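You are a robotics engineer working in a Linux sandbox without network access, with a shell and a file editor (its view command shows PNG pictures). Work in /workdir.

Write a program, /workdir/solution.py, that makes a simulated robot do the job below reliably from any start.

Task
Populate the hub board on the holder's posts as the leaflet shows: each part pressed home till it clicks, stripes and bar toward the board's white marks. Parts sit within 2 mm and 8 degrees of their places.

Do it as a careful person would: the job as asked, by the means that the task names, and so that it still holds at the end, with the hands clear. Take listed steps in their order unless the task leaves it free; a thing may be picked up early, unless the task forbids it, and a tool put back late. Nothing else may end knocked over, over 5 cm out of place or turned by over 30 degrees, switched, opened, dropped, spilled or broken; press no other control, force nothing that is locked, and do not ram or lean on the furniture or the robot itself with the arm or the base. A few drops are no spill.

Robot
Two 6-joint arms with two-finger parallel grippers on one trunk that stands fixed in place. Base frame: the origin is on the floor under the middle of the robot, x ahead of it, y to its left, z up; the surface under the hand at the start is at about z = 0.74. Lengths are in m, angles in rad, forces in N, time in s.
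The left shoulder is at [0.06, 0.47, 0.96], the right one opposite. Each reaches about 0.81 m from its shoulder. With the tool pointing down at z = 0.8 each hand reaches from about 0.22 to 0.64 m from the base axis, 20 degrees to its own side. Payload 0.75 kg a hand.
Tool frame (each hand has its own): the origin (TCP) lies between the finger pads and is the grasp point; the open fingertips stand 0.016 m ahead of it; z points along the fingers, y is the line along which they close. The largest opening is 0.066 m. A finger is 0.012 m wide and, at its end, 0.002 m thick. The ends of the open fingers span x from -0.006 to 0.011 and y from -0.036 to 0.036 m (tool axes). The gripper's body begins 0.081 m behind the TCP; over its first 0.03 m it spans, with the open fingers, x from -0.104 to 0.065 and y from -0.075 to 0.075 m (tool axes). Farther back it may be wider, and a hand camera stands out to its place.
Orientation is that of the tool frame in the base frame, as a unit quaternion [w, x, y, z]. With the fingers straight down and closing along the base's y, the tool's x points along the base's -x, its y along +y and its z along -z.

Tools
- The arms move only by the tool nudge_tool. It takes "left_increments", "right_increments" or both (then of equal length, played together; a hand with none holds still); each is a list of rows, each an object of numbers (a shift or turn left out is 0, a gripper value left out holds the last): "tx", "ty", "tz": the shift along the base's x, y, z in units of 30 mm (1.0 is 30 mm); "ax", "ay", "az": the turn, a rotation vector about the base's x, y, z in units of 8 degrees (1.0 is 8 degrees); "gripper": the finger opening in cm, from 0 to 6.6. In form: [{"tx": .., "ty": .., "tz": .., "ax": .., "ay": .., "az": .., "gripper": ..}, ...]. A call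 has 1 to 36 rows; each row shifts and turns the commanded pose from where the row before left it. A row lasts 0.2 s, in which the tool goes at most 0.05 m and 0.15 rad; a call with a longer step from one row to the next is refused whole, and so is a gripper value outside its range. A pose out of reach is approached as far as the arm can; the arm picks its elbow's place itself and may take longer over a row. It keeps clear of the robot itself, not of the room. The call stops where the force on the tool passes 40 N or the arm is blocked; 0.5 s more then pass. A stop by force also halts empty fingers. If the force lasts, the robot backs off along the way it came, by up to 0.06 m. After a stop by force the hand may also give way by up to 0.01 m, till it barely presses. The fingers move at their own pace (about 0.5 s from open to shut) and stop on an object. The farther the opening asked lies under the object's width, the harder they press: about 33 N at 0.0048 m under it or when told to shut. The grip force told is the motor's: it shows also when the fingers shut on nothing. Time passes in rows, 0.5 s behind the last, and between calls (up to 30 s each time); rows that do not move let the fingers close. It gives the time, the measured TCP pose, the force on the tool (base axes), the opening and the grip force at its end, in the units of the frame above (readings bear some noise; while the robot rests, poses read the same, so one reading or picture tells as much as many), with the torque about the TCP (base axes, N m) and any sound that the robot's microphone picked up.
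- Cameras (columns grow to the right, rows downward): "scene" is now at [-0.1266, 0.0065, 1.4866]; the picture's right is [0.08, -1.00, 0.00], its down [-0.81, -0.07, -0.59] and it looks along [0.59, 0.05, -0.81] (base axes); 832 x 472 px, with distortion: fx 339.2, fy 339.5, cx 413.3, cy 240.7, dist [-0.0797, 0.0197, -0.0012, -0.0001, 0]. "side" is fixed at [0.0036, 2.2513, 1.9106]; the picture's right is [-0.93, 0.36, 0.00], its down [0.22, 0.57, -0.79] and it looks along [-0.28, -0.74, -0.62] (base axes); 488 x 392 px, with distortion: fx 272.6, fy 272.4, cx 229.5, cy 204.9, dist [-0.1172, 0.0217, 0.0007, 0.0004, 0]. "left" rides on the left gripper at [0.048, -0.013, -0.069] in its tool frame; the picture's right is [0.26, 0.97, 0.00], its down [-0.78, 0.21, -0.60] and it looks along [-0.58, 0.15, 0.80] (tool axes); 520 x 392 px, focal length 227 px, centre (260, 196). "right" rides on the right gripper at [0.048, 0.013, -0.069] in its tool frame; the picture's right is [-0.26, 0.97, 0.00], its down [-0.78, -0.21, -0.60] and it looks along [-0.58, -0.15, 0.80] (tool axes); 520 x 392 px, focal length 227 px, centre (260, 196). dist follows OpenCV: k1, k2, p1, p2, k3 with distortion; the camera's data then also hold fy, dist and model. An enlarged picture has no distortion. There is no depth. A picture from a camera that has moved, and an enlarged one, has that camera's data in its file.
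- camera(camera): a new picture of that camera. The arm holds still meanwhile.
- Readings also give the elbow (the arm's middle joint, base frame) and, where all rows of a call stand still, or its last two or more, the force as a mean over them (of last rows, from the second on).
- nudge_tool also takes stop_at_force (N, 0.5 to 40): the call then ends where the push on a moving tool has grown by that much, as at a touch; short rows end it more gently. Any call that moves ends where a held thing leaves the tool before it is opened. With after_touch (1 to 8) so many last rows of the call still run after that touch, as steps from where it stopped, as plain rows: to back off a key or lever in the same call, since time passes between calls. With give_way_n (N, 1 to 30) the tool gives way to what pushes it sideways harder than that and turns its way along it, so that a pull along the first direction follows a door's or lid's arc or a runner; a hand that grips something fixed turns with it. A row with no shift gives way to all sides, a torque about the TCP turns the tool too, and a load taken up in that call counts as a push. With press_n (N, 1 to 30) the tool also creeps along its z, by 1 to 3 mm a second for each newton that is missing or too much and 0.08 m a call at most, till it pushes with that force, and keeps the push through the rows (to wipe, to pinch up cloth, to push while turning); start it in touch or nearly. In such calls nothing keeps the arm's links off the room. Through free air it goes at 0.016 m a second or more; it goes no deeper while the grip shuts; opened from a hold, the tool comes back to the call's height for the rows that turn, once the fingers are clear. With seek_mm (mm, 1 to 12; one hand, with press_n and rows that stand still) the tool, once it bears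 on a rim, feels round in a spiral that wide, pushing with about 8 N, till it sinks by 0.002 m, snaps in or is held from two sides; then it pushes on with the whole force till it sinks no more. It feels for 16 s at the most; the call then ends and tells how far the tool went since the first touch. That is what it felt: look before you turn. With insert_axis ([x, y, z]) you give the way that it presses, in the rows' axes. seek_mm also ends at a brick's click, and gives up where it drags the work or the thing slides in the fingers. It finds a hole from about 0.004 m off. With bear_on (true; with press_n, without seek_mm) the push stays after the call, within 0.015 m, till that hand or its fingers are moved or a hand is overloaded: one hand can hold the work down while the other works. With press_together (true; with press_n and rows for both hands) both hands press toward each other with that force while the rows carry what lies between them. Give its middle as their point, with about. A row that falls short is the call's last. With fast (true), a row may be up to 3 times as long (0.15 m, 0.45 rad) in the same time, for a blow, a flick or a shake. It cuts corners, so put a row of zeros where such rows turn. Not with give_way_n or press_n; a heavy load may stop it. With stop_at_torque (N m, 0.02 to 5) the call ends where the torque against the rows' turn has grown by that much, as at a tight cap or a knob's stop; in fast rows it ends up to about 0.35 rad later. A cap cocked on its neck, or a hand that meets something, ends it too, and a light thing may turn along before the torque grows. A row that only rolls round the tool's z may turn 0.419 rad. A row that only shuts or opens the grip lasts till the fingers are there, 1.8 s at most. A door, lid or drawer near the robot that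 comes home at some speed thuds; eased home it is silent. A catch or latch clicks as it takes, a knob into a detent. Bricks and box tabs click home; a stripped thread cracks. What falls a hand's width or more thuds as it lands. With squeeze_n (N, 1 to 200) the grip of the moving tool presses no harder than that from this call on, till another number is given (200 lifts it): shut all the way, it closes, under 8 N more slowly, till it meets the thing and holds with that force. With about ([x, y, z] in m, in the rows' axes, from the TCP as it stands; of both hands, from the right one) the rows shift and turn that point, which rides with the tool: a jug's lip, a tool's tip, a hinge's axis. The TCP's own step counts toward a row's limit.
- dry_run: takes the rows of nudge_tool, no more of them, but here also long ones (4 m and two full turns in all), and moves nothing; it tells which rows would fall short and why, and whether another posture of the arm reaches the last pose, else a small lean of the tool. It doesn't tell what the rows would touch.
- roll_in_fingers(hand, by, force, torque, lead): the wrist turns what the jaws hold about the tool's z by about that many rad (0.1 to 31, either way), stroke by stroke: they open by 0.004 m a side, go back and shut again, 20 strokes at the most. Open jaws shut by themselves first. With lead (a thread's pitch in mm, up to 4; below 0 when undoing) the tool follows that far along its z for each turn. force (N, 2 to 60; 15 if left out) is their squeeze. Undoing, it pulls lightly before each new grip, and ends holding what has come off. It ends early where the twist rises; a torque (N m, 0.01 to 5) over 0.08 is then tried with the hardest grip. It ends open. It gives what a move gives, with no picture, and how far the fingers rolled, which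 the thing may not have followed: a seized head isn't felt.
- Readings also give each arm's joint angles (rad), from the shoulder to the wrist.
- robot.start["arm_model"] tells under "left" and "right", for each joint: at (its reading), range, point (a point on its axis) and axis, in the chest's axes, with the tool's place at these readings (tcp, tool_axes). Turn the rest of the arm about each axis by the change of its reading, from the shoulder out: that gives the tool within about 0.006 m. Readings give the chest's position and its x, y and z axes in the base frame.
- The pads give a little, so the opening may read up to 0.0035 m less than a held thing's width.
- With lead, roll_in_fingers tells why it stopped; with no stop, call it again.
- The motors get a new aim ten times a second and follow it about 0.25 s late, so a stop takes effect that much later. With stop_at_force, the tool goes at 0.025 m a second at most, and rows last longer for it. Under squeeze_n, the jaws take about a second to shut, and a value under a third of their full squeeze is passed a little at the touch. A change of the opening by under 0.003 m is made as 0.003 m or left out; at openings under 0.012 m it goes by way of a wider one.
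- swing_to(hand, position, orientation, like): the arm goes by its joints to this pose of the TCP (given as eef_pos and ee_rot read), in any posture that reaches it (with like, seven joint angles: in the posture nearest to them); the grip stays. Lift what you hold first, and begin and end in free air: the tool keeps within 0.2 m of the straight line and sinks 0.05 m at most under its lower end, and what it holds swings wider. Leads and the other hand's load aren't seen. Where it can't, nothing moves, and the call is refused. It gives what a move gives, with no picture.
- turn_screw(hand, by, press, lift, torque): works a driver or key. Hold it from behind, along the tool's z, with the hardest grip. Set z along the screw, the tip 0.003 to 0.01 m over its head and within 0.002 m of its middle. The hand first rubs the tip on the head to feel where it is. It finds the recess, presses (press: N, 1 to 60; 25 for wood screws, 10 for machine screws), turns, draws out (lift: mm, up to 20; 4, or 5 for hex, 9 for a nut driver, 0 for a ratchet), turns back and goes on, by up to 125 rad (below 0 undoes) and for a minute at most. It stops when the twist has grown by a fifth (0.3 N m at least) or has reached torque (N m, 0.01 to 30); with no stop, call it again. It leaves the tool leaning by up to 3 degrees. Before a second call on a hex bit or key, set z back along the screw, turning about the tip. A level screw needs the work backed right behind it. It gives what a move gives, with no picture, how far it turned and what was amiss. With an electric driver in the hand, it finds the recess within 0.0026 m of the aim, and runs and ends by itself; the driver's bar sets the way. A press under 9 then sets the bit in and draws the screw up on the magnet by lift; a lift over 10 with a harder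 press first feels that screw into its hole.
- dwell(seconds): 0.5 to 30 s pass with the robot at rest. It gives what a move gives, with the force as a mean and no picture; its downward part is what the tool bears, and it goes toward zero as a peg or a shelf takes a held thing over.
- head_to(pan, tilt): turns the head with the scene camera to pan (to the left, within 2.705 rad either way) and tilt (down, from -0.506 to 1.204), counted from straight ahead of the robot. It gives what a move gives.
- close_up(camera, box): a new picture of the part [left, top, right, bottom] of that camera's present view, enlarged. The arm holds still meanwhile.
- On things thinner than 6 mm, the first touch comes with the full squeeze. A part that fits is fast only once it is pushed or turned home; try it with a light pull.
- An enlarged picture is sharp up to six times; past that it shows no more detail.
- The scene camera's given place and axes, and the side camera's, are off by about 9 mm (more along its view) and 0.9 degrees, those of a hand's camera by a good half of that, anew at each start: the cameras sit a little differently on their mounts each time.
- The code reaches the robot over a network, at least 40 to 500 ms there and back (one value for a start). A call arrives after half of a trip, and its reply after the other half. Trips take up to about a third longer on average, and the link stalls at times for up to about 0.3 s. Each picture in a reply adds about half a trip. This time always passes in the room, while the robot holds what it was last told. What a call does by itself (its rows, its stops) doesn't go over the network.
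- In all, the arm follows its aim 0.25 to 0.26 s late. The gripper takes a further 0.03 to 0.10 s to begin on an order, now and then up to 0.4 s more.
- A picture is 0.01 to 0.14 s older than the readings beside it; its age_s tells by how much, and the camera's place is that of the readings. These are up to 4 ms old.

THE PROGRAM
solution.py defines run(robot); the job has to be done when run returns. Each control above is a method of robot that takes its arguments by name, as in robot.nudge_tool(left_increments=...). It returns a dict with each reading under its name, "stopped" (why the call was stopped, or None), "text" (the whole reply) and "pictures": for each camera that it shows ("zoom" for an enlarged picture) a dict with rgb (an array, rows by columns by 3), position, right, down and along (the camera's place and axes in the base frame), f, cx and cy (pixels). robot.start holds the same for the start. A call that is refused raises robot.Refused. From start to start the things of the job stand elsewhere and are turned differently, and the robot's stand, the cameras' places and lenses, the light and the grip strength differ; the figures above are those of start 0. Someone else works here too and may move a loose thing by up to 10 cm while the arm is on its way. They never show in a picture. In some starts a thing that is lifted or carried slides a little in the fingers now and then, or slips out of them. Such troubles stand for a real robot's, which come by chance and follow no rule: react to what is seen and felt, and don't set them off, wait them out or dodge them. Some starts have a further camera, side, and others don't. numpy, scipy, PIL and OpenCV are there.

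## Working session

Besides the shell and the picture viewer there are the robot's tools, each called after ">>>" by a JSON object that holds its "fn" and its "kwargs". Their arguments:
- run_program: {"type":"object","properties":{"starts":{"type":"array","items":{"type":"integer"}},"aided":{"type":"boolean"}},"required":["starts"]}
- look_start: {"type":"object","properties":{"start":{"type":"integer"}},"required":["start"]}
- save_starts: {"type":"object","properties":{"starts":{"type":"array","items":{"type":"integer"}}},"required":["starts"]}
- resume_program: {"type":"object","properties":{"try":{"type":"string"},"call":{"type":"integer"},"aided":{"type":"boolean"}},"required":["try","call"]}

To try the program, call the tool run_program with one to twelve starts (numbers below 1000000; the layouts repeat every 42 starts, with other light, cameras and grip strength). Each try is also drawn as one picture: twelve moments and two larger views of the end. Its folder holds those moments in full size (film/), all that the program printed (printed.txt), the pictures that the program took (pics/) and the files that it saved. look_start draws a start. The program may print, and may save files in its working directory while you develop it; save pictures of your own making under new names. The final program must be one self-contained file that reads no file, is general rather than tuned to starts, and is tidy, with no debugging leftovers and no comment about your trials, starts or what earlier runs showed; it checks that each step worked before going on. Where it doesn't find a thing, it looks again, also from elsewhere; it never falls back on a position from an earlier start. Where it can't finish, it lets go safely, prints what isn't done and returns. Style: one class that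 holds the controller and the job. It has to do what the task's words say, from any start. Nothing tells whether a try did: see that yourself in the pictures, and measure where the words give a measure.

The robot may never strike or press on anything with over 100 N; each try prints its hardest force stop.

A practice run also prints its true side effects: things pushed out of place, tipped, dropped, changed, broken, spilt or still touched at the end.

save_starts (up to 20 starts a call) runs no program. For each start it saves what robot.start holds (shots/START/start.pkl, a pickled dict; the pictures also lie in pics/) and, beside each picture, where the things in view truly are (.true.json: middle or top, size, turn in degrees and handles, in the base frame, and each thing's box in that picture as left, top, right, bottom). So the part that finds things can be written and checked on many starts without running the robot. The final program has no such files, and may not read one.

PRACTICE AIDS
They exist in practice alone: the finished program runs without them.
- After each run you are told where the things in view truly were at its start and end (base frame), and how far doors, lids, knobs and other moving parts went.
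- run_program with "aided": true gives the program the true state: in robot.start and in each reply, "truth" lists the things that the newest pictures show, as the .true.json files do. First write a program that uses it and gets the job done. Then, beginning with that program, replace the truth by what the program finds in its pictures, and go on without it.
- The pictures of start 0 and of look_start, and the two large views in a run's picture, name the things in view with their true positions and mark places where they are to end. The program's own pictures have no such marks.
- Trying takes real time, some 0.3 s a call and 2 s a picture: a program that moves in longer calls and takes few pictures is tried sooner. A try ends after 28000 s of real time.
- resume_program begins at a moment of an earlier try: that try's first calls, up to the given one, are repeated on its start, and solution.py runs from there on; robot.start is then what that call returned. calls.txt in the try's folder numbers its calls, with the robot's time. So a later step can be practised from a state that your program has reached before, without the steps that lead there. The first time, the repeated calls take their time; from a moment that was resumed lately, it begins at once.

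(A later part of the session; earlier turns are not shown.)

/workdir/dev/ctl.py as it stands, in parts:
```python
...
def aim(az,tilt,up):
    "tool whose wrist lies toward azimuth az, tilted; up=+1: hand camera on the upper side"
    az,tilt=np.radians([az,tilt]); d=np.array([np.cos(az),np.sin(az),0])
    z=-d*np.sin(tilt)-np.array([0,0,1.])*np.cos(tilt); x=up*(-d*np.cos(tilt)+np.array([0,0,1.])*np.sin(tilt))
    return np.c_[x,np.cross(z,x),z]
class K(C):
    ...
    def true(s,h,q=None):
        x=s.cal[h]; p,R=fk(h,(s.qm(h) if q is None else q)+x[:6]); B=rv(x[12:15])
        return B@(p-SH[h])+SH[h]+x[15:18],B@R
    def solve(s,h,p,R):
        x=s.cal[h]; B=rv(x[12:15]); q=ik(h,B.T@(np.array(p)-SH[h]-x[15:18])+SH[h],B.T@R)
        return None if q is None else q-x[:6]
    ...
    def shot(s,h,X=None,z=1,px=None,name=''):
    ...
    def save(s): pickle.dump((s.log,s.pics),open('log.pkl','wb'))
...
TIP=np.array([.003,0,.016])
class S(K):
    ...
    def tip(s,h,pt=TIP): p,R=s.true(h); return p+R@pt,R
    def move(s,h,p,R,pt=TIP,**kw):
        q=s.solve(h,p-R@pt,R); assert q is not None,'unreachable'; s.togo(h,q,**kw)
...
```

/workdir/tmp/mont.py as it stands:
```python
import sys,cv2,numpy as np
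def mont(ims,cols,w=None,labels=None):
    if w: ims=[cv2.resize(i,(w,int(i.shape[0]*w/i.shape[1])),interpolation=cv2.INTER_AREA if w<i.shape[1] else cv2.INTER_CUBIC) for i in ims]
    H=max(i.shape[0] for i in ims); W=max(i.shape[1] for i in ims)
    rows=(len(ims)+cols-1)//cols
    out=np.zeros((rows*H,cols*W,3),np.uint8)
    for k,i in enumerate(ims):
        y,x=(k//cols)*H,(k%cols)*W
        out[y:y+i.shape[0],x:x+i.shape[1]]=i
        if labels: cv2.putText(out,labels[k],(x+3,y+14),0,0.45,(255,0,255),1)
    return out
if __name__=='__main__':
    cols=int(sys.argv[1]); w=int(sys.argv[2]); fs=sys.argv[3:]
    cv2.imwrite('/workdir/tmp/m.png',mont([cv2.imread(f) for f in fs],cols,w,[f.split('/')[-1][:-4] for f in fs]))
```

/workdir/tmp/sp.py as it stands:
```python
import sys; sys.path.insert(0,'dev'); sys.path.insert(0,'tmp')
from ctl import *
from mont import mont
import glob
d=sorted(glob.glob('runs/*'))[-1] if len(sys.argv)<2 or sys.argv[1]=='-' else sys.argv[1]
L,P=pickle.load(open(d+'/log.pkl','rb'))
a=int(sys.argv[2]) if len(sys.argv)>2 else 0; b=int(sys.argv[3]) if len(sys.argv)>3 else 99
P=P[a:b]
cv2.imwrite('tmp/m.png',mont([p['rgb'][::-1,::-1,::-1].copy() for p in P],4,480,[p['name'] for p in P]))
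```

```bash
cd /workdir; cat runs/016_start0/o.txt | sed 's/666666666666666//'
```

```text
{'tx': 0.016} | mv   0.1   0.4   0.2  -0.0  -0.1  -0.0 | dp  -0.1   0.0  -0.3 | tau   0.2  -1.4  -0.3   0.1   0.5  -0.1
{'tx': 0.016} | mv   0.1  -0.3   1.1   0.2  -0.6  -0.1 | dp  -0.1   0.0  -0.2 | tau   0.1  -1.3  -0.2   0.1   0.5  -0.0
{'tx': 0.016} | mv   0.2   2.5  -1.2  -0.4   0.8  -0.1 | dp  -0.2   0.0  -1.1 | tau   0.6  -0.5   1.3  -0.2   1.4  -0.0
{'tx': 0.016} | mv   0.1   0.4  -0.3   0.1  -0.0  -0.0 | dp   0.0  -0.1  -0.1 | tau   0.9  -0.5   1.3  -0.1   1.4   0.0
{'tx': 0.016} | mv  -0.0   1.1  -0.1  -0.1  -0.6  -0.1 | dp   0.1   0.0  -0.7 | tau   1.5   0.3   2.9  -0.4   2.3  -0.0
{'tx': 0.016} | mv  -0.1   1.3  -2.3   0.1   1.9   0.1 | dp   0.1  -0.1   0.0 | tau   1.4   0.3   2.5  -0.3   2.0   0.0
{'tx': 0.016} | mv  -0.2   3.7  -5.5   0.6   1.8   0.5 | dp   0.8  -0.4  -0.3 | tau   1.5   0.3   3.0  -0.3   2.4   0.0
{'tx': 0.016} | mv   0.0   0.1  -0.3  -0.3  -0.0  -0.5 | dp   0.1   0.0   0.0 | tau   1.5   0.3   2.8  -0.3   2.2  -0.0
{'tx': 0.016} | mv   0.0   1.6  -6.5   0.0   2.9   2.0 | dp   0.9  -0.6   1.1 | tau   1.4   0.6   3.1  -0.3   2.3   0.0
{'tx': 0.016} | mv  -0.2   2.8  -5.0  -0.1   2.5   0.3 | dp   0.5  -0.2   0.0 | tau   1.2   0.5   3.0  -0.3   2.3   0.1
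{'tx': 0.016} | mv   0.0   0.2  -0.4   0.1  -0.3   0.0 | dp   0.2  -0.1   0.0 | tau   1.6   0.4   2.9  -0.2   2.3   0.0
{'tx': 0.016} | mv   0.1   2.1  -4.9  -2.1   2.4   2.9 | dp   0.5  -0.1   0.1 | tau   1.5   0.7   3.3  -0.3   2.4   0.1
{'tx': 0.016} | mv   0.1   0.1  -0.2   0.1  -0.2   0.0 | dp   0.1  -0.1   0.0 | tau   1.3   0.5   2.9  -0.3   2.2   0.0
{'tx': 0.016} | mv  -0.4   0.7  -1.5   0.0   1.9   0.0 | dp   0.0   0.1   0.1 | tau   1.6   0.4   3.0  -0.3   2.4  -0.0
{'ty': 0.016} | mv   0.0   0.6  -1.3  -0.5   0.5  -0.4 | dp   0.1   0.0   0.0 | tau   1.5   0.5   2.9  -0.2   2.3   0.1
{'ty': 0.016} | mv  -2.3   0.3  -0.3   0.0  -0.2  -0.1 | dp   0.9   1.1  -0.1 | tau   1.3   0.2   2.1  -0.2   1.7  -0.0
{'ty': 0.016} | mv  -0.1   0.1  -0.2   0.0  -0.1  -0.0 | dp   0.1   0.0   0.0 | tau   1.0  -0.1   1.7  -0.1   1.4   0.0
{'ty': 0.016} | mv  -1.3  -0.1   0.2  -0.1   1.1   0.1 | dp   0.1   0.7   0.0 | tau   1.3   0.3   2.2  -0.1   1.8   0.1
{'ty': 0.016} | mv  -0.3   1.3  -2.2   0.0   1.9   0.1 | dp   0.1   0.0   0.0 | tau   1.3   0.3   2.2  -0.1   1.7   0.0
{'ty': 0.016} | mv  -1.1   0.2   0.0   0.5  -0.0  -1.6 | dp   0.3   0.4  -0.1 | tau   0.4  -0.8   0.1   0.2   0.5   0.0
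{'ty': 0.016} | mv  -1.0   0.4  -0.1  -0.3  -0.2  -0.2 | dp   0.4   0.6  -0.3 | tau   0.3  -0.7  -0.0   0.1   0.3   0.0
{'ty': 0.016} | mv  -0.9   0.1   0.0  -0.0   0.2  -1.2 | dp   0.2   0.4  -0.1 | tau   0.6  -0.7   0.0   0.2   0.3   0.0
{'ty': 0.016} | mv  -0.2   0.3   0.2   0.1  -0.1   0.2 | dp   0.0   0.1  -0.2 | tau   0.6  -0.4   0.2   0.1   0.4   0.0
{'ty': 0.016} | mv  -0.4  -0.5   1.5  -0.3  -0.4  -2.1 | dp  -0.1   0.4  -0.2 | tau   0.4  -0.5   0.1   0.1   0.3   0.0
{'ty': 0.016} | mv  -1.0   0.2   0.2   0.0   0.2  -0.2 | dp   0.2   0.5  -0.2 | tau   0.4  -0.8  -0.1   0.2   0.2  -0.0
{'ty': 0.016} | mv  -0.7   0.2   0.3   0.0   0.0  -1.8 | dp   0.1   0.4  -0.2 | tau  -0.3  -1.0  -1.5   0.3  -1.0   0.0
{'ty': 0.016} | mv  -0.5   0.1   0.5   0.2   0.3  -1.8 | dp  -0.1   0.3  -0.2 | tau  -0.4  -0.8  -1.6   0.3  -1.1   0.0
{'ty': 0.016} | mv  -2.1  -0.1   5.1   0.0   0.3  -3.0 | dp  -0.7   1.6  -1.5 | tau  -0.5  -0.9  -1.6   0.2  -1.0  -0.0
{'tz': -0.016} | mv  -0.1   0.3   0.1  -0.1  -0.1  -0.1 | dp   0.0   0.1  -0.2 | tau  -0.0  -0.6  -0.6   0.1  -0.2  -0.0
{'tz': -0.016} | mv   0.0  -0.3   1.0   0.2  -0.6  -0.1 | dp   0.0   0.0  -0.1 | tau   0.2  -0.2  -0.2   0.1  -0.1  -0.0
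{'tz': -0.016} | mv  -0.1   0.0   0.2  -0.2   0.2  -2.2 | dp  -0.1   0.1  -0.1 | tau   0.1  -0.9  -0.8   0.2  -0.1  -0.0
{'tz': -0.016} | mv  -0.2   0.8  -0.2   0.3  -0.6   0.4 | dp   0.2   0.0  -0.4 | tau  -0.1  -0.7  -0.6   0.1  -0.1   0.0
{'tz': -0.016} | mv  -0.1   0.0   0.2  -0.2   0.2  -2.2 | dp  -0.1   0.1  -0.1 | tau  -0.2  -0.9  -0.8   0.1  -0.2  -0.0
{'tz': -0.016} | mv  -0.1   0.6  -0.1   0.2  -1.3  -0.9 | dp   0.2   0.1  -0.2 | tau  -0.2  -0.9  -0.9   0.1  -0.2  -0.0
{'tz': -0.016} | mv   0.1  -0.3   1.1   0.2  -0.6  -0.1 | dp  -0.1   0.0  -0.2 | tau   0.0  -1.3  -1.0   0.2  -0.1  -0.1
{'tz': -0.016} | mv  -0.1  -0.3   0.3  -0.2   0.0   0.2 | dp  -0.1   0.1   0.1 | tau   0.5  -0.8   0.1   0.1   0.7  -0.0
{'tz': -0.016} | mv  -0.1   0.2  -0.2   0.0  -1.1  -0.0 | dp   0.3   0.0  -0.1 | tau   0.4  -0.9   0.2  -0.0   0.8  -0.0
{'tz': -0.016} | mv   0.0   0.3   0.0  -0.0  -0.1  -0.0 | dp   0.0   0.0  -0.2 | tau   0.5  -1.0   0.1   0.1   0.7  -0.0
{'tz': -0.016} | mv   0.0   0.3   0.0  -0.0  -0.1  -0.0 | dp   0.0   0.0  -0.2 | tau   0.6  -0.7   0.6  -0.0   1.0  -0.0
{'tz': -0.016} | mv  -0.4   0.7   0.3   1.7  -1.5  -2.3 | dp   0.2   0.1  -0.3 | tau   0.7  -0.9   0.7  -0.0   1.2  -0.0
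{'tz': -0.016} | mv  -0.0   0.3   0.1   0.1  -0.2   0.2 | dp   0.0   0.0  -0.2 | tau   0.6  -0.8   0.7  -0.0   1.1  -0.0
{'tz': -0.016} | mv   0.1   0.4  -0.1   0.3  -2.1  -2.0 | dp   0.4  -0.1  -0.2 | tau   0.0  -1.5  -0.8   0.2   0.1  -0.0
{'tx': 1e-05} | mv  -0.2   0.3   1.1   1.4  -1.6  -2.1 | dp  -0.1   0.1  -0.4 | tau   0.0  -1.5  -0.9   0.2  -0.0  -0.1
{'tx': 1e-05} | mv   0.0   0.5   0.1   0.1   0.2   0.1 | dp  -0.1   0.0  -0.3 | tau   0.1  -1.4  -0.8   0.2   0.0  -0.0
{'tx': 1e-05} | mv  -0.3   0.4   0.2   0.4   0.2  -0.2 | dp  -0.1   0.1  -0.2 | tau   0.1  -1.2  -0.6   0.2   0.1  -0.0
{'tx': 1e-05} | mv   0.1  -0.1   0.3  -0.1   0.4   0.1 | dp  -0.2   0.0   0.0 | tau   0.2  -1.1  -0.5   0.2   0.2   0.0
{'tx': 1e-05} | mv  -0.0   0.3   0.1   0.1  -0.2   0.2 | dp   0.0   0.0  -0.2 | tau   0.2  -1.0  -0.4   0.1   0.2  -0.0
{'tx': 1e-05} | mv  -0.1   0.2   0.2  -0.1   0.1  -0.1 | dp  -0.1   0.1  -0.2 | tau   0.4  -0.9  -0.3   0.1   0.2  -0.0
{'tx': 1e-05} | mv  -0.3   0.5   0.2  -0.2  -0.1  -0.1 | dp   0.0   0.2  -0.4 | tau   0.1  -1.1  -0.4   0.1   0.2  -0.1
{'tx': 1e-05} | mv   0.1   0.2   0.2  -0.0  -0.0  -0.0 | dp  -0.1   0.0  -0.2 | tau   0.1  -1.0  -0.3   0.0   0.2  -0.1
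{'tx': 1e-05} | mv  -0.2   0.3   0.2   0.1  -0.1   0.2 | dp   0.0   0.1  -0.2 | tau   0.2  -0.8  -0.2   0.0   0.2  -0.1
{'tx': 1e-05} | mv  -0.3   0.2   0.7   0.2  -0.3  -0.2 | dp   0.0   0.2  -0.2 | tau   0.2  -0.7  -0.1   0.0   0.3  -0.0
{'az': 1e-05} | mv   0.0   0.2   0.0  -0.0  -0.1  -0.0 | dp   0.0   0.0  -0.1 | tau   0.2  -0.7  -0.1   0.0   0.3  -0.0
{'az': 1e-05} | mv  -0.2   0.3   0.1   0.1   0.2   0.1 | dp   0.0   0.1  -0.2 | tau   0.3  -0.6  -0.1   0.1   0.3  -0.0
{'az': 1e-05} | mv   0.1   0.1   0.2  -0.0   0.1  -0.0 | dp  -0.1   0.0  -0.1 | tau   0.1  -0.8  -0.2   0.1   0.3  -0.0
{'az': 1e-05} | mv   0.2   0.5  -0.3   0.1  -0.4   0.0 | dp   0.1  -0.2  -0.2 | tau   0.2  -0.8  -0.2   0.1   0.3  -0.0
{'az': 1e-05} | mv  -0.1   0.0   0.2  -0.2  -0.2   0.2 | dp   0.0   0.1  -0.1 | tau   0.3  -0.6  -0.0   0.0   0.3  -0.0
{'az': 1e-05} | mv   0.0   0.2   0.0  -0.0  -0.1  -0.0 | dp   0.0   0.0  -0.1 | tau   0.2  -0.7  -0.0  -0.0   0.3  -0.1
{'az': 1e-05} | mv   0.0   0.2   0.0  -0.0  -0.1  -0.0 | dp   0.0   0.0  -0.1 | tau   0.2  -0.6  -0.0   0.0   0.3  -0.1
{'az': 1e-05} | mv  -0.3   0.2   0.3   0.9   0.3  -0.1 | dp  -0.1   0.1  -0.1 | tau   0.4  -0.3   0.1   0.0   0.3   0.0
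{'az': 1e-05} | mv   0.0   0.2   0.0  -0.0  -0.1  -0.0 | dp   0.0   0.0  -0.1 | tau   0.3  -0.5   0.1   0.0   0.3  -0.0
{'az': 1e-05} | mv  -0.2   0.7  -0.4   0.1   0.2  -0.1 | dp   0.0   0.1  -0.2 | tau   0.2  -0.3   0.2  -0.0   0.4  -0.0
{'az': 0.0072} | mv   0.0   0.2   0.0  -0.0  -0.1  -0.0 | dp   0.0   0.0  -0.1 | tau   0.4  -0.6  -0.0   0.1   0.3   0.0
{'az': 0.0072} | mv  -0.1   0.1   0.1  -0.1   0.0  -0.0 | dp   0.0   0.1  -0.1 | tau   0.1  -0.4   0.1   0.0   0.2   0.0
{'az': 0.0072} | mv   0.0   0.0   0.3   0.2  -0.7   0.2 | dp   0.0   0.0  -0.1 | tau   0.2  -0.3   0.1   0.0   0.3   0.0
{'az': 0.0072} | mv   0.0   0.2   0.0  -0.0  -0.1  -0.0 | dp   0.0   0.0  -0.1 | tau   0.0  -0.3   0.0  -0.0   0.2  -0.0
{'az': 0.0072} | mv   0.0   0.0   0.0   0.0   0.0   0.0 | dp   0.0   0.0   0.0 | tau   0.2  -0.4   0.0   0.0   0.2  -0.0
{'az': 0.0072} | mv   0.0   0.2   0.0  -0.0  -0.1  -0.0 | dp   0.0   0.0  -0.1 | tau   0.2  -0.3  -0.0   0.0   0.1  -0.0
{'az': 0.0072} | mv   0.0   0.0   0.0   0.0   0.0   0.0 | dp   0.0   0.0   0.0 | tau   0.3  -0.4   0.0   0.0   0.2  -0.0
{'az': 0.0072} | mv  -0.1   0.1   0.0  -0.4   0.2  -0.2 | dp   0.0   0.1  -0.1 | tau   0.1  -0.2   0.2  -0.0   0.3   0.0
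{'az': 0.0072} | mv   0.2   0.1   1.0   4.0  -3.6   0.0 | dp   0.2  -0.5   0.0 | tau  -0.4  -1.0  -1.3   0.2  -0.5  -0.1
{'az': 0.0072} | mv  -0.0  -0.1   1.0   0.3  -0.4   0.0 | dp   0.0   0.0  -0.2 | tau  -0.2  -0.9  -1.2   0.2  -0.4  -0.0
{'az': 0.0072} | mv   0.1   0.1   0.2  -0.0   0.1  -0.0 | dp  -0.1   0.0  -0.1 | tau  -0.2  -1.0  -1.0   0.1  -0.3  -0.1
{'az': 0.0072} | mv   0.1   0.1   0.2  -0.0   0.1  -0.0 | dp  -0.1   0.0  -0.1 | tau   0.0  -0.5  -0.4   0.0  -0.1  -0.0
{'az': 0.0072} | mv   0.1  -0.3  -0.1  -2.2  -1.8   5.9 | dp   0.4   0.2   0.0 | tau  -0.4  -0.6  -0.8   0.2  -0.3   0.0
{'az': 0.0072} | mv   0.0   0.2   0.0  -0.0  -0.1  -0.0 | dp   0.0   0.0  -0.1 | tau  -0.3  -0.4  -0.5   0.2  -0.1   0.0
{'az': 0.0072} | mv   0.3  -0.6   0.9  -1.3  -0.6   0.1 | dp  -0.1   0.0  -0.1 | tau  -0.4  -0.5  -0.5   0.2  -0.1   0.0
{'az': 0.0072} | mv   0.0   0.2   0.0  -0.0  -0.1  -0.0 | dp   0.0   0.0  -0.1 | tau  -0.2  -0.2  -0.4   0.1  -0.1   0.0
{'az': 0.0072} | mv   0.0   0.2   0.0  -0.0  -0.1  -0.0 | dp   0.0   0.0  -0.1 | tau  -0.1  -0.5  -0.6   0.2  -0.1  -0.0
{'az': 0.0072} | mv  -0.1  -0.0   0.1  -0.1   0.1  -0.0 | dp   0.0   0.1   0.0 | tau   0.1  -0.2  -0.2   0.2   0.0   0.0
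{'az': 0.0072} | mv   0.1   0.1   0.2  -0.0   0.1  -0.0 | dp  -0.1   0.0  -0.1 | tau  -0.3  -0.4  -0.4   0.1  -0.1   0.0
{'az': 0.0072} | mv  -0.2   0.2   0.5   3.4  -2.6  -0.3 | dp   0.4  -0.3   0.1 | tau  -0.5  -0.8  -1.3   0.1  -0.6  -0.1
{'az': 0.0072} | mv   0.1   0.1   0.2  -0.0   0.1  -0.0 | dp  -0.1   0.0  -0.1 | tau  -0.5  -0.9  -1.2   0.1  -0.5  -0.1
{'az': 0.0072} | mv  -0.3   0.0   0.9   0.2  -0.3   0.4 | dp  -0.1   0.2  -0.3 | tau  -0.4  -0.7  -1.1   0.0  -0.5  -0.1
{'az': 0.0072} | mv   0.1   0.1   0.2  -0.0   0.1  -0.0 | dp  -0.1   0.0  -0.1 | tau  -0.3  -0.4  -0.8   0.0  -0.4  -0.0
{'az': 0.0072} | mv  -0.1   0.1   0.1  -0.1   0.0  -0.0 | dp   0.0   0.1  -0.1 | tau  -0.2  -0.8  -1.0   0.1  -0.4  -0.1
{'az': 0.0072} | mv   0.1  -0.2  10.0  -0.1 -12.4   6.4 | dp  -0.1   0.9  -3.0 | tau  -0.8  -0.4  -1.7   0.1  -1.2  -0.1
```

```bash
cd /workdir
cat > solution.py <<'E'
import sys; sys.path.insert(0,'/workdir/dev')
from ctl import *
PARTS=[('usb',.322,.211,.753),('host',.297,.115,.755),('fuse',.344,.031,.752),('jack',.358,.077,.755),('scap',.308,.068,.754),('fuse',.441,.141,.752),
 ('lcap',.326,-.052,.756),('usb',.32,-.006,.753),('xtal',.322,-.084,.752),('scap',.329,-.122,.754),('chip',.259,-.167,.746),('coil',.549,-.161,.756),('usb',.286,-.234,.747),('usb',.477,-.134,.753),('scap',.536,-.104,.754)]
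def run(robot):
    c=S(robot); up=np.array([0,0,1e-3])
    c.move('right',np.array([0.35,-0.35,0.95]),aim(200,20,-1))
    for k,*X in PARTS:
        X=np.array(X); h='left' if X[1]>0 else 'right'
        if k=='lcap': c.move('left',np.array([0.35,0.35,0.95]),aim(160,20,-1))
        a0=np.degrees(np.arctan2(*(SH[h]-X)[1::-1]))
        for az,t,u in((a0,38,1),(a0-60,35,1),(a0+60,35,1),(a0,10,-1),(a0-60,10,-1),(a0+60,10,-1)):
            R=aim(az,t,u); p=X+[0,0,.03]-R[:,0]*.005
            q=c.solve(h,p-R@TIP,R)
            if q is None or q[2]<.9 or abs(q[4])<.15: continue
            if abs(q-c.qc[h]).max()>1.5: c.move(h,c.tip(h)[0]+60*up,c.tip(h)[1]); c.move(h,p+60*up,R)
            c.move(h,p,R); pic=c.shot(h,X,5,name=k); pic['X']=X
        c.move(h,p+60*up,R)
    c.save()
E
```

```text
(no output)
```

>>> {"fn": "resume_program", "kwargs": {"try": "runs/014_start0", "call": 59, "aided": true}}

```text
start 0: the program ran to its end; ended at 609 s after 245 calls; force stops 0; side effects: none; picture: runs/017_start0/film.png
truly, at the start (base frame, m): large hub board middle [0.516, 0.145, 0.769], turned -90.0 degrees; upright usb socket middle [0.322, 0.211, 0.753], turned -118.0 degrees; small capacitor middle [0.329, -0.122, 0.754], turned 101.0 degrees; square usb socket middle [0.297, 0.115, 0.755], turned -147.0 degrees; box fuse middle [0.344, 0.031, 0.752], turned -138.0 degrees; small capacitor middle [0.536, -0.104, 0.754], turned -45.0 degrees; large capacitor middle [0.326, -0.052, 0.756], turned 38.0 degrees; upright usb socket middle [0.32, -0.006, 0.753], turned 173.0 degrees; tall crystal middle [0.322, -0.084, 0.752], turned -12.0 degrees; small capacitor middle [0.308, 0.068, 0.754], turned 59.0 degrees; upright usb socket middle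 [0.477, -0.134, 0.753], turned -34.0 degrees; power jack middle [0.358, 0.077, 0.755], turned 143.0 degrees; chip module middle [0.259, -0.167, 0.746], turned 103.0 degrees; small capacitor middle [0.52, -0.248, 0.744], turned -148.0 degrees; box fuse middle [0.441, 0.141, 0.752], turned -164.0 degrees; choke coil middle [0.549, -0.161, 0.756], turned 37.0 degrees
truly, at the end (base frame, m): large hub board middle [0.478, 0.003, 0.772], turned -92.0 degrees; upright usb socket middle [0.322, 0.211, 0.753], turned -118.0 degrees; small capacitor middle [0.335, -0.11, 0.754], turned 47.0 degrees; square usb socket middle [0.297, 0.115, 0.755], turned -147.0 degrees; box fuse middle [0.344, 0.031, 0.752], turned -138.0 degrees; small capacitor middle [0.536, -0.104, 0.754], turned -45.0 degrees; large capacitor middle [0.388, -0.004, 0.756], turned 39.0 degrees; upright usb socket middle [0.32, -0.006, 0.753], turned 173.0 degrees; tall crystal middle [0.322, -0.084, 0.752], turned -12.0 degrees; small capacitor middle [0.308, 0.068, 0.754], turned 59.0 degrees; upright usb socket middle [0.477, -0.134, 0.753], turned -34.0 degrees; power jack middle [0.359, 0.077, 0.755], turned 144.0 degrees; chip module middle [0.259, -0.167, 0.746], turned 103.0 degrees; small capacitor middle [0.52, -0.248, 0.744], turned -148.0 degrees; box fuse middle [0.441, 0.141, 0.752], turned -164.0 degrees; choke coil middle [0.549, -0.161, 0.756], turned 37.0 degrees
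```

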